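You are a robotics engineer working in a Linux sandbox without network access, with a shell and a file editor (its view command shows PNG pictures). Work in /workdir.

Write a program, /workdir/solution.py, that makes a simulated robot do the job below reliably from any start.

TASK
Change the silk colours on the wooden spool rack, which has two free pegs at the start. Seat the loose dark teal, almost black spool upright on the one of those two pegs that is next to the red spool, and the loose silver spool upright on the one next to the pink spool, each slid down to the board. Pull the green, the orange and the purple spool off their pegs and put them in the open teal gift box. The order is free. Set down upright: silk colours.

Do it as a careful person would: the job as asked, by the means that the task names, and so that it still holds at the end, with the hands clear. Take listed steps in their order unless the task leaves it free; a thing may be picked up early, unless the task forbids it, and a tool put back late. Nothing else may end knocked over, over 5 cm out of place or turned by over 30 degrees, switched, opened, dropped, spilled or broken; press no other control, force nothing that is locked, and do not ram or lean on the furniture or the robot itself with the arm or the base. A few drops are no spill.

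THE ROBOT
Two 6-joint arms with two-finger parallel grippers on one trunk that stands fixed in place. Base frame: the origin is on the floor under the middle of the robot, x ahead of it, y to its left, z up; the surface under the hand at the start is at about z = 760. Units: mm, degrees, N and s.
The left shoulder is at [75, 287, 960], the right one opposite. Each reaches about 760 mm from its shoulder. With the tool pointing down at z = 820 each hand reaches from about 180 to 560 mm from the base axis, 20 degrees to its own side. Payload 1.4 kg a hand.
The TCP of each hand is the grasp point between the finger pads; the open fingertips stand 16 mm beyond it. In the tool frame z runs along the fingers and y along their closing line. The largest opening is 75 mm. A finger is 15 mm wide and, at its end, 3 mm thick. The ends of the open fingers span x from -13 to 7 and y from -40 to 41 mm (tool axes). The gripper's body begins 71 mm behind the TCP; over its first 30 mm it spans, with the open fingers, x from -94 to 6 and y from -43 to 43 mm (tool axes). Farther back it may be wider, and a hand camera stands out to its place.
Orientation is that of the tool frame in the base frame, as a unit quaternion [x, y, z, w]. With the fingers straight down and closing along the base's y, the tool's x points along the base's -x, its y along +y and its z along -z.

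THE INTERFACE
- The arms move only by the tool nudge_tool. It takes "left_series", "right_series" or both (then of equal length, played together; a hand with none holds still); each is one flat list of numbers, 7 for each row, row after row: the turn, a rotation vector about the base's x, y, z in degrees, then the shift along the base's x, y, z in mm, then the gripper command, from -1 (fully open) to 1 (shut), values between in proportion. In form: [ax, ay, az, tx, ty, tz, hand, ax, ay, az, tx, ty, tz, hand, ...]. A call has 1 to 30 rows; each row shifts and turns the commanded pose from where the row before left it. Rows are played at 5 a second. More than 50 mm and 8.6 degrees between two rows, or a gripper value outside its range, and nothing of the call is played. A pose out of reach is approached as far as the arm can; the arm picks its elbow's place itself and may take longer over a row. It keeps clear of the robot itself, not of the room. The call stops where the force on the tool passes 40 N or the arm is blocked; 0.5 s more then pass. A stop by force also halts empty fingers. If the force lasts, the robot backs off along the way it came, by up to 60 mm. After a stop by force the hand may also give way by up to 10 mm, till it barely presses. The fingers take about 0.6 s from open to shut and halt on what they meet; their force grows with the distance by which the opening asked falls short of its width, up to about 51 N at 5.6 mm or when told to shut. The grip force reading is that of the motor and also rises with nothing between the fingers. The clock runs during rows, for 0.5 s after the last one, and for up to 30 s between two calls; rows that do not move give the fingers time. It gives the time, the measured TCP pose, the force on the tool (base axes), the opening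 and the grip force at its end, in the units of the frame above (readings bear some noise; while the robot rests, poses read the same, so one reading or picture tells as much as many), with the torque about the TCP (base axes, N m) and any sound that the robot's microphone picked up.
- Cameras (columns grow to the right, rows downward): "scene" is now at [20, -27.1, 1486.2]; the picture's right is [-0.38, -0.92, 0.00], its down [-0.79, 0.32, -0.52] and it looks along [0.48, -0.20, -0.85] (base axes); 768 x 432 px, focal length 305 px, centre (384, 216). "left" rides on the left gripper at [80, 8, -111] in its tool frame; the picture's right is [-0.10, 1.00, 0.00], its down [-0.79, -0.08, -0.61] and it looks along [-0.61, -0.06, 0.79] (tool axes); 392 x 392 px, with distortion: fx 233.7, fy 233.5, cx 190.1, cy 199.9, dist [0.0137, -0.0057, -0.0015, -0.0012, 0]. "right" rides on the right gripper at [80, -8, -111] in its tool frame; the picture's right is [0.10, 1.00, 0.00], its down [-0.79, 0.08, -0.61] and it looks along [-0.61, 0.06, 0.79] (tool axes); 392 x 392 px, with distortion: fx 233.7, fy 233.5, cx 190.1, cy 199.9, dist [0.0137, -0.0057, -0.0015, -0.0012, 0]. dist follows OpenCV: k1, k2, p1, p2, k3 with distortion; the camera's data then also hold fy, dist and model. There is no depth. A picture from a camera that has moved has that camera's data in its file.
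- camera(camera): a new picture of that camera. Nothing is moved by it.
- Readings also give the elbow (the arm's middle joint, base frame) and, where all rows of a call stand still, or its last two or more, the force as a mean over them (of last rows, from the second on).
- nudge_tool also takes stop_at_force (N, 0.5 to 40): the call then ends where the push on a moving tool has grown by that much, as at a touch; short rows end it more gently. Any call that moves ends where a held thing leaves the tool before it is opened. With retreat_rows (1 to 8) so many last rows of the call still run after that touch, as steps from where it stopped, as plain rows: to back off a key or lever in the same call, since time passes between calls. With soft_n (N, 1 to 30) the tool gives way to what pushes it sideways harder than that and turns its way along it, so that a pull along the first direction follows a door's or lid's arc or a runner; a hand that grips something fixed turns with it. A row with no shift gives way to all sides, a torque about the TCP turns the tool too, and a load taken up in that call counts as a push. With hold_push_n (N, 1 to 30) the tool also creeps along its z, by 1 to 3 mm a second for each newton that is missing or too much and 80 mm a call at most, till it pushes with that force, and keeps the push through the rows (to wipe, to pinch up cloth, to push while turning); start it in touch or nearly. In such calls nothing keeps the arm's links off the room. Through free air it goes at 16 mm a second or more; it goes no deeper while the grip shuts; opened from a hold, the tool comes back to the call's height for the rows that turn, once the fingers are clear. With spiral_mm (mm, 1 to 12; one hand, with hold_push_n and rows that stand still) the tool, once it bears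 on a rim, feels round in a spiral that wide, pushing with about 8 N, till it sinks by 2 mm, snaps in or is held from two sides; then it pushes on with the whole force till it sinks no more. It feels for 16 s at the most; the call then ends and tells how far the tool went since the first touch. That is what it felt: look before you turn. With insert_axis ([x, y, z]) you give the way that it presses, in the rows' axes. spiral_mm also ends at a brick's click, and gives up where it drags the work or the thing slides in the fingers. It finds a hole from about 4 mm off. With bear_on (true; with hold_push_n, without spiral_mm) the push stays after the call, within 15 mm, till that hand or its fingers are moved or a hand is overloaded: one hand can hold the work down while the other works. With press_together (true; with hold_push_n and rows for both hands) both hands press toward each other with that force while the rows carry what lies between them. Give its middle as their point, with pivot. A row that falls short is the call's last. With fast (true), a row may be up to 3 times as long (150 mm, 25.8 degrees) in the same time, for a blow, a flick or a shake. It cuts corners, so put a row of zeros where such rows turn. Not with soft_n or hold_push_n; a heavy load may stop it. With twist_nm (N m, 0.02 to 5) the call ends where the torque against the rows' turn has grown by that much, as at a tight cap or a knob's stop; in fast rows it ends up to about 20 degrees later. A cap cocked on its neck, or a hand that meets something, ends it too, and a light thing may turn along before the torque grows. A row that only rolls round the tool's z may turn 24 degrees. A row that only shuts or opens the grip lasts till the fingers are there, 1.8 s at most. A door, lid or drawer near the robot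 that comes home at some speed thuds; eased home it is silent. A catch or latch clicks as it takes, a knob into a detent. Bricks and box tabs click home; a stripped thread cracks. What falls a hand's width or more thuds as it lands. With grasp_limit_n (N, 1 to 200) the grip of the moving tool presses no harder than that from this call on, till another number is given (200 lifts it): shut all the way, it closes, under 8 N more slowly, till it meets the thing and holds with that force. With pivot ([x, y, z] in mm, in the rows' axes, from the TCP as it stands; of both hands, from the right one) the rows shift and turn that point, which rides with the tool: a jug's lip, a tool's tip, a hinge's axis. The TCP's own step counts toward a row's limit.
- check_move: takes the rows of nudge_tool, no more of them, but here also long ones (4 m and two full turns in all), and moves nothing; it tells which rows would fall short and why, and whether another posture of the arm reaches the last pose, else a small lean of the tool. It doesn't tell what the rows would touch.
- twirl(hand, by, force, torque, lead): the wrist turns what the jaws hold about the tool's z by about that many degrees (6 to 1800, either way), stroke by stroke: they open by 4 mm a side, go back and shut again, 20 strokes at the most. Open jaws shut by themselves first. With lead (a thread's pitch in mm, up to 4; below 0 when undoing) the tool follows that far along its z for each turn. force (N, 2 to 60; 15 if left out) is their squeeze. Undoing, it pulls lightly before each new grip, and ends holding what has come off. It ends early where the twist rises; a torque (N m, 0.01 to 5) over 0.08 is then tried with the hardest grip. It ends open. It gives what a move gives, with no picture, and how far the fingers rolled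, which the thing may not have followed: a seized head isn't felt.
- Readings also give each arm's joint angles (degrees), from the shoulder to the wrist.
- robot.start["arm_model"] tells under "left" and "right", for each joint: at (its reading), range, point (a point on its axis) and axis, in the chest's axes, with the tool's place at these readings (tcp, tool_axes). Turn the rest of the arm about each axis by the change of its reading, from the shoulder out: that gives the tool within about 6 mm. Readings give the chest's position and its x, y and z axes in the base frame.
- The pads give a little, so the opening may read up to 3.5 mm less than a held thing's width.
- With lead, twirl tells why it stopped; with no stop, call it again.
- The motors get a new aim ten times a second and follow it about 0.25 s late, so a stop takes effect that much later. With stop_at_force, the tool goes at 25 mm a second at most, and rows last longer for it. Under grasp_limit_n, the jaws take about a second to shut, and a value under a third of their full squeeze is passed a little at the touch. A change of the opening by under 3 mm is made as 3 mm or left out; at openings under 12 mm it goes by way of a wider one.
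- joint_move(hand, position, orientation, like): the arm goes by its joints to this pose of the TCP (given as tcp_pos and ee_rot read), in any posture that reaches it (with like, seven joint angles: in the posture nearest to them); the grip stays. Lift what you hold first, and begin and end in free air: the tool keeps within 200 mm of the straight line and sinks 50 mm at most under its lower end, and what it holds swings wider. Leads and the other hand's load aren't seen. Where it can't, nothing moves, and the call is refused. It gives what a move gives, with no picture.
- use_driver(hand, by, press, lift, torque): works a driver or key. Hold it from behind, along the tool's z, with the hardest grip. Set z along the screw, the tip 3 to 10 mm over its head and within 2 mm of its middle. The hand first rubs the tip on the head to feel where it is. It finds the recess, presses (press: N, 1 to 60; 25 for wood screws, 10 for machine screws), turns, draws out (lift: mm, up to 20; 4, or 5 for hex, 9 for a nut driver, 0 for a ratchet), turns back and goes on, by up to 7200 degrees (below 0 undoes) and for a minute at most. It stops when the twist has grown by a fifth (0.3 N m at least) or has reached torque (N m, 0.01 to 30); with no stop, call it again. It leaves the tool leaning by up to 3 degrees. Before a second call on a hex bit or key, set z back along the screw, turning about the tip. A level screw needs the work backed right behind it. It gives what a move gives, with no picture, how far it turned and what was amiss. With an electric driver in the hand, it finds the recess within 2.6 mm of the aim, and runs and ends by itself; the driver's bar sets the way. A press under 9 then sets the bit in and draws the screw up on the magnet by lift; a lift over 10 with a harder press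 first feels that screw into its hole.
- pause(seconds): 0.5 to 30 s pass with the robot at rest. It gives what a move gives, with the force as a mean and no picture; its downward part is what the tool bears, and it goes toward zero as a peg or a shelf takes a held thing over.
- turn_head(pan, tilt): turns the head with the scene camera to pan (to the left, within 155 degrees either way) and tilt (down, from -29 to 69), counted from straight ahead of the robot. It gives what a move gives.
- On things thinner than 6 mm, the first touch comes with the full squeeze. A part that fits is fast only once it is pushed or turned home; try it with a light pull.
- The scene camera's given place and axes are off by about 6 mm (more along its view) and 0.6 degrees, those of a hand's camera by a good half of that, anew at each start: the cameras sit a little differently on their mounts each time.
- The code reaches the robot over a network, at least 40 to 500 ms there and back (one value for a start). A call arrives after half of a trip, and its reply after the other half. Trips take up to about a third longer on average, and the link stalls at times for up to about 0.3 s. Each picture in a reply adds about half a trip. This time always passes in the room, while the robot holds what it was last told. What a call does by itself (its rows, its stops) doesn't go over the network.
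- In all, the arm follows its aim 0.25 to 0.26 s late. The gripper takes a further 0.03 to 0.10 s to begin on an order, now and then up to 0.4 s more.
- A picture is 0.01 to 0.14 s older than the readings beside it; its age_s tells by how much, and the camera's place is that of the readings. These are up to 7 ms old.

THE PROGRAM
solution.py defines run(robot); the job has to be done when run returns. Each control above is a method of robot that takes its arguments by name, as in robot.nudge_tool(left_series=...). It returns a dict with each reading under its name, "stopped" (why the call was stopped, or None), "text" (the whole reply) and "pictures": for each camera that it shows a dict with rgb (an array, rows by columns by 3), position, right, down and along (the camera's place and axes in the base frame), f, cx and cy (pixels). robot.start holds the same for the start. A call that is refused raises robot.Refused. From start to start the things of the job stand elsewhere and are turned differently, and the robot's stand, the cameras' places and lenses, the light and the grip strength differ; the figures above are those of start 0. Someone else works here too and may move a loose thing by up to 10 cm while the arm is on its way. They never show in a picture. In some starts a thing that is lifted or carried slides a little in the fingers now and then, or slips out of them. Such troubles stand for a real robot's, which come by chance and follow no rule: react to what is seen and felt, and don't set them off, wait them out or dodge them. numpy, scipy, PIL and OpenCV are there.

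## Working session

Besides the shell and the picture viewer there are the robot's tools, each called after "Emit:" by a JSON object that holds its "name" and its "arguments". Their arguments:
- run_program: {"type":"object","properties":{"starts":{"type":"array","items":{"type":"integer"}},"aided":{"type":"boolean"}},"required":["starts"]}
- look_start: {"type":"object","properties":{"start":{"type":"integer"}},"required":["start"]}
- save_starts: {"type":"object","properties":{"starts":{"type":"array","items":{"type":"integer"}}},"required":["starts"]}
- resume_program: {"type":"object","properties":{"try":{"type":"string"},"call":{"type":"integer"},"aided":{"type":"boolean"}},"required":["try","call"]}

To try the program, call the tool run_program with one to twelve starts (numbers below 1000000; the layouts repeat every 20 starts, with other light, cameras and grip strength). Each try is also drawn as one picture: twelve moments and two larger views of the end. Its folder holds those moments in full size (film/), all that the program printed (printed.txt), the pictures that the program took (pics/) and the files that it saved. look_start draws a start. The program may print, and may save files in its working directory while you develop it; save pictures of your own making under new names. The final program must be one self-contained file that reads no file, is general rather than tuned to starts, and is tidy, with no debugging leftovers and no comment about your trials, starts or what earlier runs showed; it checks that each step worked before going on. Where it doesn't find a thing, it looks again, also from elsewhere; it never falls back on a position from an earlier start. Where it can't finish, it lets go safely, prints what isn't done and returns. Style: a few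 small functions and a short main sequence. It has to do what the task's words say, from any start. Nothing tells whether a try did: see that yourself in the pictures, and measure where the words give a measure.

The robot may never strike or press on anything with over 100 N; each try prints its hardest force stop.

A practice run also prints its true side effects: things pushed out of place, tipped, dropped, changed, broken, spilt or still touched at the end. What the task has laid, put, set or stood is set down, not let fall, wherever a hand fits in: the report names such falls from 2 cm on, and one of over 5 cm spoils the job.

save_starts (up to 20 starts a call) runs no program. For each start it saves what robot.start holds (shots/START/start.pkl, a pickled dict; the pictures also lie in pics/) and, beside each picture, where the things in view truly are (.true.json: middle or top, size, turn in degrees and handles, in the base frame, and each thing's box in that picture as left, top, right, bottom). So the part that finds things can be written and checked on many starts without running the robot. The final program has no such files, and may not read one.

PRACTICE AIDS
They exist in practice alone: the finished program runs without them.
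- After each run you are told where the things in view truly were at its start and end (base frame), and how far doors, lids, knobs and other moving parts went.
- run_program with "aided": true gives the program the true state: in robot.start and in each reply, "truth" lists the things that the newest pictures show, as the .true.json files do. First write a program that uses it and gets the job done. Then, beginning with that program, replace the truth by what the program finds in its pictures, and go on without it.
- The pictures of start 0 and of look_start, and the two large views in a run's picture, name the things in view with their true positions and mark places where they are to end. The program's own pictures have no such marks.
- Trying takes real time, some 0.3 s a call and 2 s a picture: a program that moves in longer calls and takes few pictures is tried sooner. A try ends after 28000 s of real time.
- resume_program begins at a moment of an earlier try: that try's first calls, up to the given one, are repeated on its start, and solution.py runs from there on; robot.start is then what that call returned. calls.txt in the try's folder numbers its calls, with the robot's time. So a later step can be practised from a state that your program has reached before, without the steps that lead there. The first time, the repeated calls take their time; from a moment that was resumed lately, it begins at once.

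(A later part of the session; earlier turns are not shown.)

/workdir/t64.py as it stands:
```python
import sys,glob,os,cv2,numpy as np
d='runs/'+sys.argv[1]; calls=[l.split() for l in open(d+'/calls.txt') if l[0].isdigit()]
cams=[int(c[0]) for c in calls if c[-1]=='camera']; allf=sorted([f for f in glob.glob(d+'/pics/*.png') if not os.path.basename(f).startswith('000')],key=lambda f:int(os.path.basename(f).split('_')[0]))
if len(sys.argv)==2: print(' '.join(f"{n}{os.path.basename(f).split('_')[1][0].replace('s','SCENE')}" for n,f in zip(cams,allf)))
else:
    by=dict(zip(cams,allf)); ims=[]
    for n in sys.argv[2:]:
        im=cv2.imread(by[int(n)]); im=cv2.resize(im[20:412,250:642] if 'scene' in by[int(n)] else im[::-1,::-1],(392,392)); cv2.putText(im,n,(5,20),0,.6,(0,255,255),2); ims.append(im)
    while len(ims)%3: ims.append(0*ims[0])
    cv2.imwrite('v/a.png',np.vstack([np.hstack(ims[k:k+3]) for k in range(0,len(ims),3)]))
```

View /workdir/v/b.png

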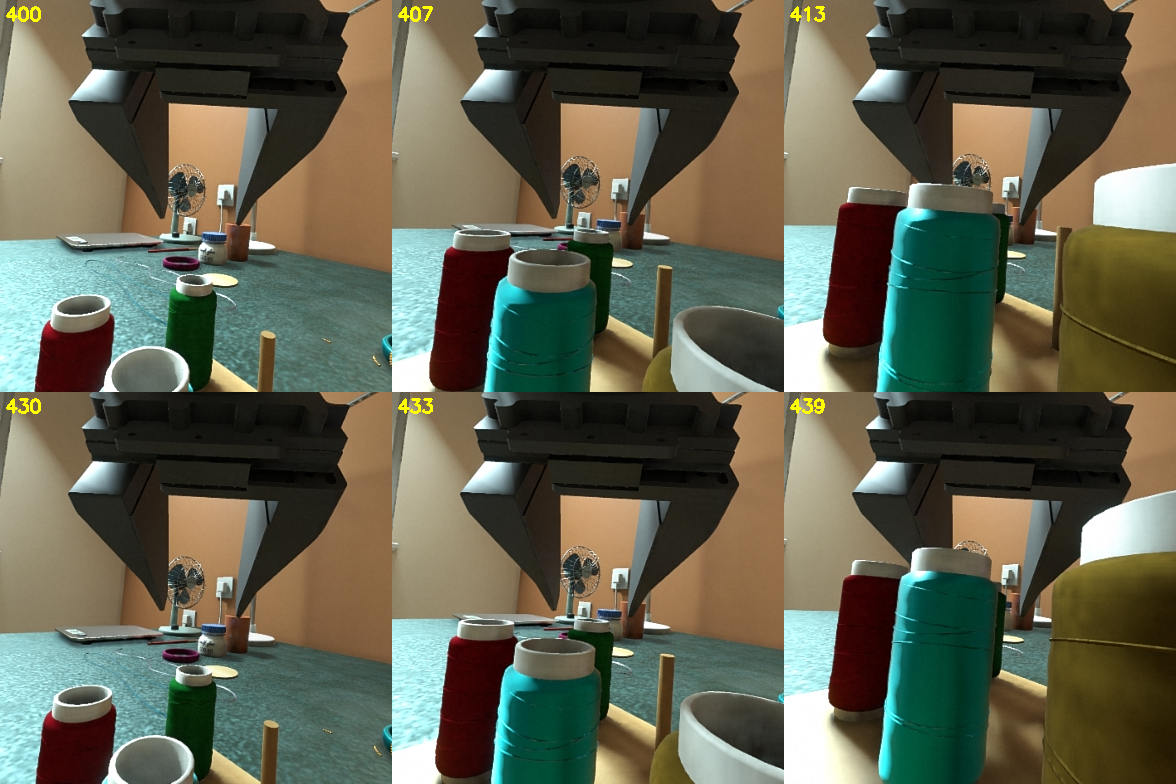

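View /workdir/v/a.png

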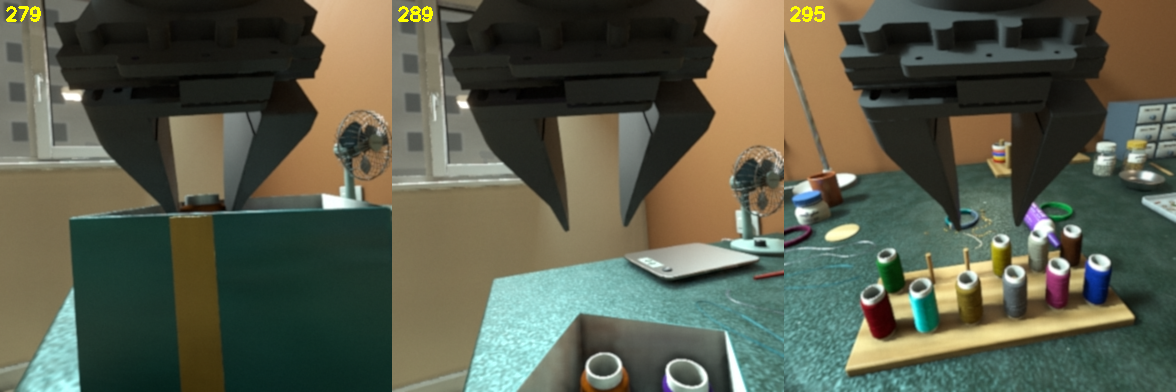

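Emit:
{"name": "run_program", "arguments": {"starts": [213,214,215,216,217,218,219,220,4129,5312,7730,9907]}}

```text
start 213: the program ran to its end; ended at 676 s after 398 calls; force stops 0; side effects: none; picture: runs/026_start213/film.png
truly, at the start (base frame, mm): spare silk spool middle [470.0, 74.0, 788.0], turned -152.0 degrees; second front peg top [564.0, -13.0, 774.0], turned -135.0 degrees; spare silk spool middle [383.0, -71.0, 788.0], turned -66.0 degrees; fourth front peg top [497.0, -81.0, 774.0], turned -135.0 degrees; silk thread spool middle [575.0, -91.0, 802.0], turned -119.0 degrees; gift box middle [603.0, 169.0, 796.0], turned -124.0 degrees; silk thread spool middle [644.0, -24.0, 802.0], turned 147.0 degrees; silk thread spool middle [606.0, -58.0, 802.0], turned -166.0 degrees; silk thread spool middle [428.0, -147.0, 802.0], turned 100.0 degrees; silk thread spool middle [462.0, -118.0, 802.0], turned 53.0 degrees; silk thread spool middle [473.0, -193.0, 802.0], turned 22.0 degrees; silk thread spool middle [505.0, -161.0, 802.0], turned -25.0 degrees; glue cap middle [508.0, -226.0, 779.0], turned 49.0 degrees; silk thread spool middle [541.0, -124.0, 802.0], turned -72.0 degrees; silk thread spool middle [533.0, -48.0, 802.0], turned -41.0 degrees; spool rack middle [535.0, -86.0, 791.0], turned -135.0 degrees
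truly, at the end (base frame, mm): spare silk spool middle [567.0, -14.0, 802.0], turned -157.0 degrees; second front peg top [564.0, -13.0, 774.0], turned -135.0 degrees; spare silk spool middle [495.0, -82.0, 802.0], turned -62.0 degrees; fourth front peg top [497.0, -81.0, 774.0], turned -135.0 degrees; silk thread spool middle [633.0, 178.0, 791.0], turned -54.0 degrees; gift box middle [604.0, 168.0, 796.0], turned -124.0 degrees; silk thread spool middle [599.0, 186.0, 791.0], turned 133.0 degrees; silk thread spool middle [605.0, 142.0, 791.0], turned 175.0 degrees; oval stone middle [292.0, -494.0, 765.0], turned -128.0 degrees; oval stone middle [312.0, -495.0, 765.0], turned -56.0 degrees; oval stone middle [318.0, -512.0, 765.0], turned -125.0 degrees; round stone middle [335.0, -489.0, 765.0], turned 12.0 degrees; round stone middle [342.0, -474.0, 765.0], turned -59.0 degrees; round stone middle [348.0, -461.0, 765.0], turned -10.0 degrees; stone tray middle [325.0, -502.0, 767.0], turned -135.0 degrees; round stone middle [331.0, -513.0, 765.0], turned 25.0 degrees
truly, parts that move: glue gun trigger turns from 0 (shut) to 22 (open) degrees: -0 at the start, -0 to -0 on the way, -0 at the end
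All five spools are in their places.

start 214: the program ran to its end; ended at 532 s after 311 calls; force stops 0; side effects: none; picture: runs/026_start214/film.png
truly, at the start (base frame, mm): spare silk spool middle [443.0, 103.0, 788.0], turned -47.0 degrees; second front peg top [529.0, 22.0, 774.0], turned -135.0 degrees; spare silk spool middle [345.0, -23.0, 788.0], turned 71.0 degrees; fourth front peg top [461.0, -46.0, 774.0], turned -135.0 degrees; silk thread spool middle [540.0, -56.0, 802.0], turned -119.0 degrees; gift box middle [655.0, 163.0, 796.0], turned -97.0 degrees; silk thread spool middle [609.0, 12.0, 802.0], turned 147.0 degrees; silk thread spool middle [571.0, -23.0, 802.0], turned -166.0 degrees; silk thread spool middle [393.0, -112.0, 802.0], turned 100.0 degrees; silk thread spool middle [427.0, -83.0, 802.0], turned 53.0 degrees; silk thread spool middle [437.0, -158.0, 802.0], turned 22.0 degrees; silk thread spool middle [470.0, -125.0, 802.0], turned -25.0 degrees; silk thread spool middle [506.0, -88.0, 802.0], turned -72.0 degrees; silk thread spool middle [498.0, -12.0, 802.0], turned -41.0 degrees; spool rack middle [500.0, -51.0, 791.0], turned -135.0 degrees; silk thread spool middle [564.0, 54.0, 802.0], turned -135.0 degrees
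truly, at the end (base frame, mm): spare silk spool middle [531.0, 21.0, 802.0], turned -74.0 degrees; second front peg top [529.0, 22.0, 774.0], turned -135.0 degrees; spare silk spool middle [461.0, -47.0, 802.0], turned 59.0 degrees; fourth front peg top [461.0, -46.0, 774.0], turned -135.0 degrees; silk thread spool middle [684.0, 143.0, 791.0], turned -108.0 degrees; gift box middle [657.0, 165.0, 796.0], turned -97.0 degrees; silk thread spool middle [651.0, 149.0, 791.0], turned 151.0 degrees; silk thread spool middle [674.0, 185.0, 791.0], turned -133.0 degrees; oval stone middle [257.0, -458.0, 765.0], turned -128.0 degrees; oval stone middle [277.0, -459.0, 765.0], turned -56.0 degrees; oval stone middle [282.0, -476.0, 765.0], turned -125.0 degrees; stone tray middle [290.0, -467.0, 767.0], turned -135.0 degrees; round stone middle [300.0, -453.0, 765.0], turned 12.0 degrees; round stone middle [296.0, -477.0, 765.0], turned 25.0 degrees; round stone middle [307.0, -439.0, 765.0], turned -59.0 degrees; round stone middle [312.0, -425.0, 765.0], turned -10.0 degrees
All five spools are in their places.

start 215: the program ran to its end; ended at 555 s after 322 calls; force stops 0; side effects: none; picture: runs/026_start215/film.png
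truly, at the start (base frame, mm): spare silk spool middle [444.0, 74.0, 788.0], turned 7.0 degrees; second front peg top [494.0, -13.0, 774.0], turned -135.0 degrees; spare silk spool middle [313.0, 12.0, 788.0], turned 37.0 degrees; fourth front peg top [426.0, -81.0, 774.0], turned -135.0 degrees; silk thread spool middle [505.0, -91.0, 802.0], turned -119.0 degrees; gift box middle [640.0, 127.0, 796.0], turned 39.0 degrees; silk thread spool middle [573.0, -24.0, 802.0], turned 147.0 degrees; silk thread spool middle [535.0, -58.0, 802.0], turned -166.0 degrees; silk thread spool middle [358.0, -147.0, 802.0], turned 100.0 degrees; silk thread spool middle [392.0, -118.0, 802.0], turned 53.0 degrees; silk thread spool middle [402.0, -193.0, 802.0], turned 22.0 degrees; silk thread spool middle [435.0, -161.0, 802.0], turned -25.0 degrees; silk thread spool middle [470.0, -124.0, 802.0], turned -72.0 degrees; glue cap middle [437.0, -226.0, 779.0], turned 49.0 degrees; silk thread spool middle [462.0, -48.0, 802.0], turned -41.0 degrees; spool rack middle [465.0, -86.0, 791.0], turned -135.0 degrees
truly, at the end (base frame, mm): spare silk spool middle [494.0, -13.0, 802.0], turned -10.0 degrees; second front peg top [494.0, -13.0, 774.0], turned -135.0 degrees; spare silk spool middle [426.0, -82.0, 802.0], turned 17.0 degrees; fourth front peg top [426.0, -81.0, 774.0], turned -135.0 degrees; silk thread spool middle [617.0, 126.0, 791.0], turned -127.0 degrees; gift box middle [638.0, 127.0, 796.0], turned 41.0 degrees; silk thread spool middle [652.0, 145.0, 791.0], turned -172.0 degrees; silk thread spool middle [653.0, 102.0, 791.0], turned 178.0 degrees; oval stone middle [221.0, -494.0, 765.0], turned -128.0 degrees; oval stone middle [241.0, -495.0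, 765.0], turned -56.0 degrees; round stone middle [277.0, -461.0, 765.0], turned -10.0 degrees; round stone middle [272.0, -474.0, 765.0], turned -59.0 degrees; round stone middle [264.0, -489.0, 765.0], turned 12.0 degrees; oval stone middle [247.0, -512.0, 765.0], turned -125.0 degrees; stone tray middle [255.0, -502.0, 767.0], turned -135.0 degrees; round stone middle [261.0, -513.0, 765.0], turned 25.0 degrees
truly, parts that move: glue gun trigger turns from 0 (shut) to 22 (open) degrees: -0 at the start, -0 to -0 on the way, -0 at the end
Starting afresh, since the spool is not where it should be
All five spools are in their places.

start 216: the program ran to its end; ended at 588 s after 355 calls; force stops 0; side effects: none; picture: runs/026_start216/film.png
truly, at the start (base frame, mm): spare silk spool middle [515.0, 46.0, 788.0], turned 63.0 degrees; second front peg top [529.0, -49.0, 774.0], turned -135.0 degrees; spare silk spool middle [355.0, -58.0, 788.0], turned -60.0 degrees; fourth front peg top [461.0, -117.0, 774.0], turned -135.0 degrees; silk thread spool middle [540.0, -127.0, 802.0], turned -119.0 degrees; gift box middle [638.0, 141.0, 796.0], turned 9.0 degrees; silk thread spool middle [609.0, -59.0, 802.0], turned 147.0 degrees; silk thread spool middle [571.0, -93.0, 802.0], turned -166.0 degrees; silk thread spool middle [393.0, -183.0, 802.0], turned 100.0 degrees; silk thread spool middle [427.0, -153.0, 802.0], turned 53.0 degrees; silk thread spool middle [437.0, -228.0, 802.0], turned 22.0 degrees; silk thread spool middle [470.0, -196.0, 802.0], turned -25.0 degrees; silk thread spool middle [506.0, -159.0, 802.0], turned -72.0 degrees; glue cap middle [473.0, -262.0, 779.0], turned 49.0 degrees; silk thread spool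 middle [498.0, -83.0, 802.0], turned -41.0 degrees; spool rack middle [500.0, -122.0, 791.0], turned -135.0 degrees
truly, at the end (base frame, mm): spare silk spool middle [529.0, -49.0, 802.0], turned 67.0 degrees; second front peg top [529.0, -49.0, 774.0], turned -135.0 degrees; spare silk spool middle [461.0, -116.0, 802.0], turned -74.0 degrees; fourth front peg top [461.0, -117.0, 774.0], turned -135.0 degrees; silk thread spool middle [665.0, 119.0, 791.0], turned -108.0 degrees; gift box middle [639.0, 141.0, 796.0], turned 7.0 degrees; silk thread spool middle [643.0, 142.0, 791.0], turned -172.0 degrees; silk thread spool middle [667.0, 164.0, 791.0], turned -111.0 degrees; oval stone middle [257.0, -529.0, 765.0], turned -128.0 degrees; round stone middle [312.0, -496.0, 765.0], turned -10.0 degrees; round stone middle [307.0, -509.0, 765.0], turned -59.0 degrees; round stone middle [300.0, -524.0, 765.0], turned 12.0 degrees; stone tray middle [290.0, -537.0, 767.0], turned -135.0 degrees; oval stone middle [321.0, -533.0, 765.0], turned -12.0 degrees; oval stone middle [337.0, -520.0, 765.0], turned -102.0 degrees; round stone middle [325.0, -548.0, 765.0], turned -66.0 degrees
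truly, parts that move: kitchen scale tare button slides from 0 (shut) to 2 (open) mm: -0 at the start, -0 to -0 on the way, -0 at the end
All five spools are in their places.

start 217: the program ran to its end; ended at 888 s after 447 calls; force stops 0; side effects: none; picture: runs/026_start217/film.png
truly, at the start (base frame, mm): spare silk spool middle [518.0, 54.0, 788.0], turned 72.0 degrees; second front peg top [529.0, -49.0, 774.0], turned -135.0 degrees; spare silk spool middle [344.0, -33.0, 788.0], turned 17.0 degrees; fourth front peg top [461.0, -117.0, 774.0], turned -135.0 degrees; silk thread spool middle [540.0, -127.0, 802.0], turned -119.0 degrees; gift box middle [651.0, 152.0, 796.0], turned 149.0 degrees; silk thread spool middle [609.0, -59.0, 802.0], turned 147.0 degrees; silk thread spool middle [571.0, -93.0, 802.0], turned -166.0 degrees; silk thread spool middle [393.0, -183.0, 802.0], turned 100.0 degrees; silk thread spool middle [427.0, -153.0, 802.0], turned 53.0 degrees; silk thread spool middle [437.0, -228.0, 802.0], turned 22.0 degrees; silk thread spool middle [470.0, -196.0, 802.0], turned -25.0 degrees; silk thread spool middle [506.0, -159.0, 802.0], turned -72.0 degrees; glue cap middle [473.0, -262.0, 779.0], turned 49.0 degrees; silk thread spool middle [498.0, -83.0, 802.0], turned -41.0 degrees; spool rack middle [500.0, -122.0, 791.0], turned -135.0 degrees
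truly, at the end (base frame, mm): spare silk spool middle [530.0, -49.0, 802.0], turned 87.0 degrees; second front peg top [529.0, -49.0, 774.0], turned -135.0 degrees; spare silk spool middle [457.0, -119.0, 802.0], turned -1.0 degrees; fourth front peg top [461.0, -117.0, 774.0], turned -135.0 degrees; silk thread spool middle [671.0, 164.0, 791.0], turned -91.0 degrees; gift box middle [640.0, 160.0, 796.0], turned 149.0 degrees; silk thread spool middle [638.0, 179.0, 791.0], turned -167.0 degrees; silk thread spool middle [641.0, 134.0, 791.0], turned -179.0 degrees; oval stone middle [257.0, -529.0, 765.0], turned -128.0 degrees; oval stone middle [277.0, -530.0, 765.0], turned -56.0 degrees; round stone middle [312.0, -496.0, 765.0], turned -10.0 degrees; round stone middle [307.0, -509.0, 765.0], turned -59.0 degrees; round stone middle [300.0, -524.0, 765.0], turned 12.0 degrees; stone tray middle [290.0, -537.0, 767.0], turned -135.0 degrees; round stone middle [296.0, -548.0, 765.0], turned 25.0 degrees; oval stone middle [321.0, -533.0, 765.0], turned -12.0 degrees
truly, parts that move: kitchen scale tare button slides from 0 (shut) to 2 (open) mm: -0 at the start, -0 to -0 on the way, -0 at the end
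All five spools are in their places.

start 218: the program ran to its end; ended at 940 s after 470 calls; force stops 0; side effects: none; picture: runs/026_start218/film.png
truly, at the start (base frame, mm): spare silk spool middle [555.0, 125.0, 788.0], turned 125.0 degrees; second front peg top [564.0, -13.0, 774.0], turned -135.0 degrees; spare silk spool middle [400.0, -79.0, 788.0], turned 133.0 degrees; fourth front peg top [497.0, -81.0, 774.0], turned -135.0 degrees; silk thread spool middle [575.0, -91.0, 802.0], turned -119.0 degrees; gift box middle [634.0, 199.0, 796.0], turned -95.0 degrees; silk thread spool middle [644.0, -24.0, 802.0], turned 147.0 degrees; silk thread spool middle [606.0, -58.0, 802.0], turned -166.0 degrees; silk thread spool middle [428.0, -147.0, 802.0], turned 100.0 degrees; silk thread spool middle [462.0, -118.0, 802.0], turned 53.0 degrees; silk thread spool middle [473.0, -193.0, 802.0], turned 22.0 degrees; silk thread spool middle [505.0, -161.0, 802.0], turned -25.0 degrees; silk thread spool middle [541.0, -124.0, 802.0], turned -72.0 degrees; glue cap middle [508.0, -226.0, 779.0], turned 49.0 degrees; silk thread spool middle [533.0, -48.0, 802.0], turned -41.0 degrees; spool rack middle [535.0, -86.0, 791.0], turned -135.0 degrees
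truly, at the end (base frame, mm): spare silk spool middle [565.0, -13.0, 802.0], turned 89.0 degrees; second front peg top [564.0, -13.0, 774.0], turned -135.0 degrees; spare silk spool middle [497.0, -80.0, 802.0], turned 113.0 degrees; fourth front peg top [497.0, -81.0, 774.0], turned -135.0 degrees; silk thread spool middle [657.0, 180.0, 791.0], turned -104.0 degrees; gift box middle [635.0, 200.0, 796.0], turned -95.0 degrees; silk thread spool middle [627.0, 183.0, 791.0], turned 161.0 degrees; silk thread spool middle [645.0, 220.0, 791.0], turned -80.0 degrees; oval stone middle [292.0, -494.0, 765.0], turned -128.0 degrees; oval stone middle [312.0, -495.0, 765.0], turned -56.0 degrees; oval stone middle [318.0, -512.0, 765.0], turned -125.0 degrees; round stone middle [342.0, -474.0, 765.0], turned -59.0 degrees; round stone middle [335.0, -489.0, 765.0], turned 12.0 degrees; stone tray middle [325.0, -502.0, 767.0], turned -135.0 degrees; round stone middle [331.0, -513.0, 765.0], turned 25.0 degrees; oval stone middle [356.0, -498.0, 765.0], turned -12.0 degrees
truly, parts that move: glue gun trigger turns from 0 (shut) to 22 (open) degrees: -0 at the start, -0 to -0 on the way, -0 at the end
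All five spools are in their places.

start 219: the program ran to its end; ended at 696 s after 380 calls; force stops 0; side effects: none; picture: runs/026_start219/film.png
truly, at the start (base frame, mm): spare silk spool middle [465.0, -23.0, 788.0], turned 91.0 degrees; second front peg top [529.0, -49.0, 774.0], turned -135.0 degrees; spare silk spool middle [365.0, -28.0, 788.0], turned 149.0 degrees; fourth front peg top [461.0, -117.0, 774.0], turned -135.0 degrees; silk thread spool middle [540.0, -127.0, 802.0], turned -119.0 degrees; gift box middle [718.0, 91.0, 796.0], turned -110.0 degrees; silk thread spool middle [609.0, -59.0, 802.0], turned 147.0 degrees; silk thread spool middle [571.0, -93.0, 802.0], turned -166.0 degrees; silk thread spool middle [393.0, -183.0, 802.0], turned 100.0 degrees; silk thread spool middle [427.0, -153.0, 802.0], turned 53.0 degrees; silk thread spool middle [437.0, -228.0, 802.0], turned 22.0 degrees; silk thread spool middle [470.0, -196.0, 802.0], turned -25.0 degrees; silk thread spool middle [506.0, -159.0, 802.0], turned -72.0 degrees; silk thread spool middle [498.0, -83.0, 802.0], turned -41.0 degrees; glue cap middle [473.0, -262.0, 779.0], turned 49.0 degrees; spool rack middle [500.0, -122.0, 791.0], turned -135.0 degrees
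truly, at the end (base frame, mm): spare silk spool middle [528.0, -49.0, 802.0], turned 85.0 degrees; second front peg top [529.0, -49.0, 774.0], turned -135.0 degrees; spare silk spool middle [461.0, -118.0, 802.0], turned 132.0 degrees; fourth front peg top [461.0, -117.0, 774.0], turned -135.0 degrees; silk thread spool middle [738.0, 116.0, 791.0], turned -59.0 degrees; gift box middle [707.0, 99.0, 796.0], turned -110.0 degrees; silk thread spool middle [710.0, 114.0, 791.0], turned 162.0 degrees; silk thread spool middle [718.0, 74.0, 791.0], turned 179.0 degrees; silk thread spool middle [564.0, -16.0, 802.0], turned -135.0 degrees; oval stone middle [257.0, -529.0, 765.0], turned -128.0 degrees; oval stone middle [277.0, -530.0, 765.0], turned -56.0 degrees; round stone middle [312.0, -496.0, 765.0], turned -10.0 degrees; round stone middle [307.0, -509.0, 765.0], turned -59.0 degrees; round stone middle [300.0, -524.0, 765.0], turned 12.0 degrees; oval stone middle [282.0, -547.0, 765.0], turned -125.0 degrees; stone tray middle [290.0, -537.0, 767.0], turned -135.0 degrees
Not done: standing the purple spool in its place

start 220: the program ran to its end; ended at 526 s after 305 calls; force stops 0; side effects: none; picture: runs/026_start220/film.png
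truly, at the start (base frame, mm): spare silk spool middle [424.0, -12.0, 788.0], turned -22.0 degrees; second front peg top [494.0, -84.0, 774.0], turned -135.0 degrees; spare silk spool middle [330.0, -61.0, 788.0], turned 162.0 degrees; fourth front peg top [426.0, -152.0, 774.0], turned -135.0 degrees; silk thread spool middle [505.0, -162.0, 802.0], turned -119.0 degrees; gift box middle [623.0, 47.0, 796.0], turned -36.0 degrees; silk thread spool middle [573.0, -94.0, 802.0], turned 147.0 degrees; silk thread spool middle [535.0, -129.0, 802.0], turned -166.0 degrees; silk thread spool middle [358.0, -218.0, 802.0], turned 100.0 degrees; silk thread spool middle [392.0, -189.0, 802.0], turned 53.0 degrees; silk thread spool middle [402.0, -264.0, 802.0], turned 22.0 degrees; silk thread spool middle [435.0, -231.0, 802.0], turned -25.0 degrees; silk thread spool middle [462.0, -118.0, 802.0], turned -41.0 degrees; silk thread spool middle [470.0, -194.0, 802.0], turned -72.0 degrees; spool rack middle [465.0, -157.0, 791.0], turned -135.0 degrees; glue cap middle [437.0, -297.0, 779.0], turned 49.0 degrees
truly, at the end (base frame, mm): spare silk spool middle [493.0, -84.0, 802.0], turned -34.0 degrees; second front peg top [494.0, -84.0, 774.0], turned -135.0 degrees; spare silk spool middle [426.0, -152.0, 802.0], turned 142.0 degrees; fourth front peg top [426.0, -152.0, 774.0], turned -135.0 degrees; silk thread spool middle [658.0, 49.0, 791.0], turned -97.0 degrees; gift box middle [623.0, 48.0, 796.0], turned -36.0 degrees; silk thread spool middle [624.0, 59.0, 791.0], turned 148.0 degrees; silk thread spool middle [627.0, 21.0, 791.0], turned 176.0 degrees; round stone middle [277.0, -531.0, 765.0], turned -10.0 degrees; round stone middle [272.0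, -545.0, 765.0], turned -59.0 degrees; oval stone middle [221.0, -564.0, 765.0], turned -128.0 degrees; oval stone middle [241.0, -565.0, 765.0], turned -56.0 degrees; stone tray middle [255.0, -573.0, 767.0], turned -135.0 degrees; oval stone middle [247.0, -582.0, 765.0], turned -125.0 degrees; oval stone middle [301.0, -556.0, 765.0], turned -102.0 degrees; round stone middle [261.0, -583.0, 765.0], turned 25.0 degrees
All five spools are in their places.

start 4129: the program ran to its end; ended at 916 s after 484 calls; force stops 0; side effects: none; picture: runs/026_start4129/film.png
truly, at the start (base frame, mm): spare silk spool middle [579.0, 18.0, 788.0], turned 140.0 degrees; second front peg top [600.0, -49.0, 774.0], turned -135.0 degrees; spare silk spool middle [458.0, -60.0, 788.0], turned 7.0 degrees; fourth front peg top [532.0, -117.0, 774.0], turned -135.0 degrees; silk thread spool middle [611.0, -127.0, 802.0], turned -119.0 degrees; gift box middle [655.0, 144.0, 796.0], turned -63.0 degrees; silk thread spool middle [679.0, -59.0, 802.0], turned 147.0 degrees; silk thread spool middle [641.0, -93.0, 802.0], turned -166.0 degrees; silk thread spool middle [464.0, -183.0, 802.0], turned 100.0 degrees; silk thread spool middle [498.0, -153.0, 802.0], turned 53.0 degrees; silk thread spool middle [508.0, -228.0, 802.0], turned 22.0 degrees; silk thread spool middle [541.0, -196.0, 802.0], turned -25.0 degrees; silk thread spool middle [568.0, -83.0, 802.0], turned -41.0 degrees; silk thread spool middle [576.0, -159.0, 802.0], turned -72.0 degrees; spool rack middle [571.0, -122.0, 791.0], turned -135.0 degrees; fabric glue bottle middle [590.0, -303.0, 779.0], turned 49.0 degrees
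truly, at the end (base frame, mm): spare silk spool middle [602.0, -51.0, 802.0], turned 124.0 degrees; second front peg top [599.0, -49.0, 774.0], turned -135.0 degrees; spare silk spool middle [533.0, -116.0, 802.0], turned -2.0 degrees; fourth front peg top [532.0, -117.0, 774.0], turned -135.0 degrees; silk thread spool middle [684.0, 150.0, 791.0], turned -36.0 degrees; gift box middle [653.0, 141.0, 796.0], turned -61.0 degrees; silk thread spool middle [645.0, 143.0, 791.0], turned -169.0 degrees; silk thread spool middle [663.0, 115.0, 791.0], turned -116.0 degrees; oval stone middle [327.0, -529.0, 765.0], turned -128.0 degrees; oval stone middle [348.0, -530.0, 765.0], turned -56.0 degrees; oval stone middle [353.0, -547.0, 765.0], turned -125.0 degrees; round stone middle [371.0, -524.0, 765.0], turned 12.0 degrees; stone tray middle [361.0, -537.0, 767.0], turned -135.0 degrees; round stone middle [367.0, -548.0, 765.0], turned 25.0 degrees; round stone middle [396.0, -548.0, 765.0], turned -66.0 degrees; steel dish middle [463.0, -619.0, 776.0], turned -135.0 degrees
truly, parts that move: glue gun trigger turns from 0 (shut) to 22 (open) degrees: -0 at the start, -0 to -0 on the way, -0 at the end
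All five spools are in their places.

start 5312: the program ran to its end; ended at 1145 s after 588 calls; force stops 0; side effects: none; picture: runs/026_start5312/film.png
truly, at the start (base frame, mm): spare silk spool middle [532.0, 64.0, 788.0], turned 7.0 degrees; second front peg top [600.0, -49.0, 774.0], turned -135.0 degrees; spare silk spool middle [419.0, -112.0, 788.0], turned 149.0 degrees; fourth front peg top [532.0, -117.0, 774.0], turned -135.0 degrees; silk thread spool middle [611.0, -127.0, 802.0], turned -119.0 degrees; gift box middle [742.0, 27.0, 796.0], turned -40.0 degrees; silk thread spool middle [679.0, -59.0, 802.0], turned 147.0 degrees; silk thread spool middle [641.0, -93.0, 802.0], turned -166.0 degrees; silk thread spool middle [464.0, -183.0, 802.0], turned 100.0 degrees; silk thread spool middle [498.0, -153.0, 802.0], turned 53.0 degrees; silk thread spool middle [508.0, -228.0, 802.0], turned 22.0 degrees; silk thread spool middle [541.0, -196.0, 802.0], turned -25.0 degrees; silk thread spool middle [576.0, -159.0, 802.0], turned -72.0 degrees; silk thread spool middle [568.0, -83.0, 802.0], turned -41.0 degrees; glue cap middle [543.0, -262.0, 779.0], turned 49.0 degrees; spool rack middle [571.0, -122.0, 791.0], turned -135.0 degrees
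truly, at the end (base frame, mm): spare silk spool middle [598.0, -48.0, 802.0], turned -11.0 degrees; second front peg top [600.0, -49.0, 774.0], turned -135.0 degrees; spare silk spool middle [533.0, -117.0, 802.0], turned 143.0 degrees; fourth front peg top [532.0, -117.0, 774.0], turned -135.0 degrees; silk thread spool middle [755.0, 37.0, 791.0], turned -81.0 degrees; gift box middle [728.0, 35.0, 796.0], turned -40.0 degrees; silk thread spool middle [725.0, 54.0, 791.0], turned 88.0 degrees; silk thread spool middle [723.0, 13.0, 791.0], turned -131.0 degrees; oval stone middle [327.0, -529.0, 765.0], turned -128.0 degrees; oval stone middle [348.0, -530.0, 765.0], turned -56.0 degrees; round stone middle [371.0, -524.0, 765.0], turned 12.0 degrees; stone tray middle [361.0, -537.0, 767.0], turned -135.0 degrees; steel dish middle [463.0, -619.0, 776.0], turned -135.0 degrees; glue gun switch middle [183.0, -778.0, 791.0], slid to 0.0 (shut 0.0, open 8.0); glue gun trigger middle [221.0, -769.0, 776.0], turned to -0.0 degrees (shut 0.0, open 22.0); silicone mat middle [212.0, -764.0, 762.0], turned -135.0 degrees
truly, parts that move: glue gun switch slides from 0 (shut) to 8 (open) mm: 0 at the start, 0 to 0 on the way, 0 at the end; glue gun trigger turns from 0 (shut) to 22 (open) degrees: -0 at the start, -0 to -0 on the way, -0 at the end
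All five spools are in their places.

start 7730: the program ran to its end; ended at 1032 s after 594 calls; force stops 0; side effects: none; picture: runs/026_start7730/film.png
truly, at the start (base frame, mm): spare silk spool middle [552.0, 38.0, 788.0], turned 14.0 degrees; second front peg top [564.0, -84.0, 774.0], turned -135.0 degrees; spare silk spool middle [412.0, -106.0, 788.0], turned 64.0 degrees; fourth front peg top [497.0, -152.0, 774.0], turned -135.0 degrees; silk thread spool middle [575.0, -162.0, 802.0], turned -119.0 degrees; gift box middle [716.0, 52.0, 796.0], turned 134.0 degrees; silk thread spool middle [644.0, -94.0, 802.0], turned 147.0 degrees; silk thread spool middle [606.0, -129.0, 802.0], turned -166.0 degrees; silk thread spool middle [428.0, -218.0, 802.0], turned 100.0 degrees; silk thread spool middle [462.0, -189.0, 802.0], turned 53.0 degrees; silk thread spool middle [473.0, -264.0, 802.0], turned 22.0 degrees; silk thread spool middle [505.0, -231.0, 802.0], turned -25.0 degrees; silk thread spool middle [533.0, -118.0, 802.0], turned -41.0 degrees; silk thread spool middle [541.0, -194.0, 802.0], turned -72.0 degrees; spool rack middle [535.0, -157.0, 791.0], turned -135.0 degrees; silk thread spool middle [600.0, -52.0, 802.0], turned -135.0 degrees
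truly, at the end (base frame, mm): spare silk spool middle [564.0, -85.0, 802.0], turned 39.0 degrees; second front peg top [564.0, -84.0, 774.0], turned -135.0 degrees; spare silk spool middle [494.0, -153.0, 802.0], turned 68.0 degrees; fourth front peg top [496.0, -152.0, 774.0], turned -135.0 degrees; silk thread spool middle [683.0, 49.0, 791.0], turned -101.0 degrees; gift box middle [700.0, 55.0, 796.0], turned 131.0 degrees; silk thread spool middle [716.0, 72.0, 791.0], turned -126.0 degrees; silk thread spool middle [710.0, 30.0, 791.0], turned -140.0 degrees; oval stone middle [292.0, -564.0, 765.0], turned -128.0 degrees; round stone middle [348.0, -531.0, 765.0], turned -10.0 degrees; stone tray middle [325.0, -573.0, 767.0], turned -135.0 degrees; oval stone middle [318.0, -582.0, 765.0], turned -125.0 degrees; silk thread spool middle [428.0, -218.0, 802.0], turned 100.0 degrees; silk thread spool middle [472.0, -264.0, 802.0], turned 22.0 degrees; steel dish middle [428.0, -654.0, 776.0], turned -135.0 degrees; glue cap middle [508.0, -297.0, 779.0], turned 49.0 degrees
truly, parts that move: glue gun trigger turns from 0 (shut) to 22 (open) degrees: -0 at the start, -0 to -0 on the way, -0 at the end
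All five spools are in their places.

start 9907: the program ran to its end; ended at 1095 s after 561 calls; force stops 0; side effects: none; picture: runs/026_start9907/film.png
truly, at the start (base frame, mm): spare silk spool middle [497.0, 57.0, 788.0], turned -129.0 degrees; second front peg top [564.0, -84.0, 774.0], turned -135.0 degrees; spare silk spool middle [438.0, -110.0, 788.0], turned -18.0 degrees; fourth front peg top [497.0, -152.0, 774.0], turned -135.0 degrees; silk thread spool middle [575.0, -162.0, 802.0], turned -119.0 degrees; gift box middle [681.0, 93.0, 796.0], turned 162.0 degrees; silk thread spool middle [644.0, -94.0, 802.0], turned 147.0 degrees; silk thread spool middle [606.0, -129.0, 802.0], turned -166.0 degrees; silk thread spool middle [428.0, -218.0, 802.0], turned 100.0 degrees; silk thread spool middle [462.0, -189.0, 802.0], turned 53.0 degrees; silk thread spool middle [473.0, -264.0, 802.0], turned 22.0 degrees; silk thread spool middle [505.0, -231.0, 802.0], turned -25.0 degrees; silk thread spool middle [533.0, -118.0, 802.0], turned -41.0 degrees; silk thread spool middle [541.0, -194.0, 802.0], turned -72.0 degrees; spool rack middle [535.0, -157.0, 791.0], turned -135.0 degrees; glue cap middle [508.0, -297.0, 779.0], turned 49.0 degrees
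truly, at the end (base frame, mm): spare silk spool middle [565.0, -84.0, 802.0], turned -111.0 degrees; second front peg top [564.0, -84.0, 774.0], turned -135.0 degrees; spare silk spool middle [498.0, -152.0, 802.0], turned -25.0 degrees; fourth front peg top [497.0, -152.0, 774.0], turned -135.0 degrees; silk thread spool middle [679.0, 70.0, 791.0], turned -74.0 degrees; gift box middle [665.0, 95.0, 796.0], turned 162.0 degrees; silk thread spool middle [654.0, 94.0, 791.0], turned -121.0 degrees; silk thread spool middle [678.0, 111.0, 791.0], turned -68.0 degrees; oval stone middle [292.0, -564.0, 765.0], turned -128.0 degrees; oval stone middle [312.0, -565.0, 765.0], turned -56.0 degrees; round stone middle [348.0, -531.0, 765.0], turned -10.0 degrees; round stone middle [342.0, -545.0, 765.0], turned -59.0 degrees; round stone middle [335.0, -559.0, 765.0], turned 12.0 degrees; oval stone middle [318.0, -582.0, 765.0], turned -125.0 degrees; stone tray middle [325.0, -573.0, 767.0], turned -135.0 degrees; round stone middle [331.0, -583.0, 765.0], turned 25.0 degrees
All five spools are in their places.
```

```bash
cd /workdir && ls && cmp solution.py /tmp/final_025.py && echo same && wc -l solution.py && python3 t64.py 026_start219 | tail -30
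```

```text
__pycache__
build.sh
core_arm.py
dev.py
fault1.py
fault2.py
final.py
kin.py
lk.py
mkreplay.py
mock.py
mont.py
pack.py
pics
poses.pkl
reach.py
runs
sc.sh
shots
sm.py
solution.py
src
src_v1
st.py
start0
t1.py
t10.py
t11.py
t12.py
t13.py
t14.py
t15.py
t16.py
t17.py
t18.py
t19.py
t2.py
t20.py
t21.py
t22.py
t23.py
t24.py
t25.py
t26.py
t27.py
t3.py
t30.py
t31.py
t32.py
t33.py
t34.py
t35.py
t36.py
t37.py
t38.py
t39.py
t4.py
t40.py
t41.py
t42.py
t43.py
t44.py
t45.py
t46.py
t47.py
t48.py
t49.py
t5.py
t50.py
t51.py
t52.py
t53.py
t54.py
t55.py
t56.py
t57.py
t58.py
t59.py
t6.py
t60.py
t61.py
t62.py
t63.py
t64.py
t7.py
t8.py
t9.py
tab.py
v
vis0.py
same
1097 solution.py
4SCENE 7l 10r 13r 20r 24r 27r 37r 39r 43r 48r 54r 65r 68r 76r 80r 85r 95r 99r 104r 111r 121r 125l 128l 132l 139l 143l 166SCENE 169l 172l 178l 184l 187l 197l 201l 204l 209l 212l 221l 224l 227l 233l 237l 241l 251l 257l 261l 269l 277l 280l 285l 294l 299l 309l 311l 314l 320l 325l 335l 338SCENE 341l 344l 346l 352l 355l 375SCENE 378l 380l
```

```bash
cd /workdir && cat t64.py; ls -d tries/* 2>/dev/null | tail -15; grep -n "^def \|^class \|^    def " solution.py
```

```text
import sys,glob,os,cv2,numpy as np
d='runs/'+sys.argv[1]; calls=[l.split() for l in open(d+'/calls.txt') if l[0].isdigit()]
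cams=[int(c[0]) for c in calls if c[-1]=='camera']; allf=sorted([f for f in glob.glob(d+'/pics/*.png') if not os.path.basename(f).startswith('000')],key=lambda f:int(os.path.basename(f).split('_')[0]))
if len(sys.argv)==2: print(' '.join(f"{n}{os.path.basename(f).split('_')[1][0].replace('s','SCENE')}" for n,f in zip(cams,allf)))
else:
    by=dict(zip(cams,allf)); ims=[]
    for n in sys.argv[2:]:
        im=cv2.imread(by[int(n)]); im=cv2.resize(im[20:412,250:642] if 'scene' in by[int(n)] else im[::-1,::-1],(392,392)); cv2.putText(im,n,(5,20),0,.6,(0,255,255),2); ims.append(im)
    while len(ims)%3: ims.append(0*ims[0])
    cv2.imwrite('v/a.png',np.vstack([np.hstack(ims[k:k+3]) for k in range(0,len(ims),3)]))
27:class Trouble(Exception):
31:def unit(v):
35:def turn(vector):
39:def turn_between(a, b):
43:def apply(rot, vector):
47:def leaning(heading, tilt):
52:def grid(*axes):
56:def ring(radius, height, angles):
62:def line(a, b, count, growth=(0, 0, 0)):
67:def arc(radius, height, angles, growth=0):
71:def flanks(radius, low, high, eye, count, growth=0):
77:def distance(excess):
82:class Thing:
87:    def __init__(self, pos, rot=np.eye(3), doubt=np.zeros(7)):
90:    def local(self, points):
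93:    def world(self, points):
96:    def move_to(self, pos, rot):
101:    def correct(self, step):
106:class Peg(Thing):
109:    def outline(self, eye):
112:    def gap(self, points):
116:    def hides(self, eye, points):
126:class Spool(Peg):
130:    def outline(self, eye):
139:    def gap(self, points):
143:    def cloud(self):
146:    def waist(self):
151:class Board(Thing):
156:    def outline(self, eye):
167:    def cloud(self):
170:    def gap(self, points):
174:    def hides(self, eye, points):
180:class Box(Board):
186:    def gap_inside(self, points):
192:class Fingers(Thing):
197:    def __init__(self, opening):
201:    def outline(self, eye):
209:    def clouds(self):
221:def sample(image, pixels):
227:def camera_pose(picture):
232:class View:
235:    def __init__(self, picture):
246:    def place(self, pos, rot, cov, jac=np.eye(6)):
251:    def correct(self, step):
255:    def project(self, points):
259:    def cover(self, points, margin=4):
264:    def outlines(self, things):
279:    def contrast(self, pixels, normals, reach):
287:    def nearest_edges(self, pixels, normals, window):
297:    def slopes(self, things, rows, owner, normals):
309:    def match(self, things, search=False):
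337:    def edge_maps(self):
347:    def search(self, pixels, normals, slopes):
365:class Arm:
372:    def __init__(self, robot, side):
388:    def forget(self):
391:    def forward(self, joints):
403:    def inverse(self, pos, rot):
418:    def read(self, reply):
424:    def pose(self):
428:    def bearing(self, pos):
431:    def distance(self, pos):
434:    def play(self, commands, **options):
446:    def move(self, pos, rot, speed=20):
462:    def move_near(self, pos, rot, speed=20):
467:    def settle(self, pos, rot, within=1.0, tries=4):
475:    def glide(self, pos, rot, stage):
484:    def rise(self):
490:    def park(self):
498:    def set_opening(self, opening, **options):
502:    def cloud(self, opening):
508:    def follow_held(self, view):
519:    def look(self, things):
554:def unlike(rgb, other, brightness=0.5):
560:def from_above(view, image, height):
565:def read_map(values, points):
569:def peaks(scores, count, apart):
576:def fit_of(view, thing):
580:def spools_on(board):
584:def rectangles(view, size):
600:def find_block(view, kind):
615:def align(block, old, ways):
621:def thread_colour(view, spool):
628:def find_spool(view, name, near):
640:def table_colour(view, board):
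644:def free_table(view, board, box):
662:def grasp_at(tilt, depth, radius):
670:def tool_pose(grasp, foot, heading):
676:def room(arm, pos, rot, cloud, things):
692:def rate_spots(arm, grasp, feet, play, things):
701:def best_spot(arm, grasp, feet, play, things):
710:def best_spot_in(box, arm, grasp, things, more):
734:def best_pinch(box, arm, shift, things):
759:class Bench:
762:    def __init__(self, robot):
767:    def things(self, but=None):
772:    def holder(self, name):
775:    def box_arm(self):
778:    def goal(self, name):
781:    def done(self, name):
788:    def survey(self):
812:    def survey_rack(self, view):
834:    def survey_table(self, view):
848:    def check(self, arm, target=None):
858:    def overlook(self, arm, thing):
865:    def call_in(self, arm):
873:    def inspect_box(self):
883:    def approach(self, arm, aim, target, heights, last_tries=3):
899:    def take(self, arm, name, grasp, heading):
916:    def put(self, arm, base, foot, heading):
930:    def slide_box(self, arm, shift):
948:    def let_go(self, arm):
965:    def spot_for(self, name, arm, grasp, things):
972:    def table_spots(self):
977:    def pick_up(self, name):
1001:    def deliver(self, name):
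1023:    def fetch_box(self):
1039:    def box_astray(self):
1042:    def return_box(self):
1051:def easiest(rooms):
1056:def name_sites(colours, emptiness):
1068:def persist(bench, step, *arguments):
1080:def run(robot):
```

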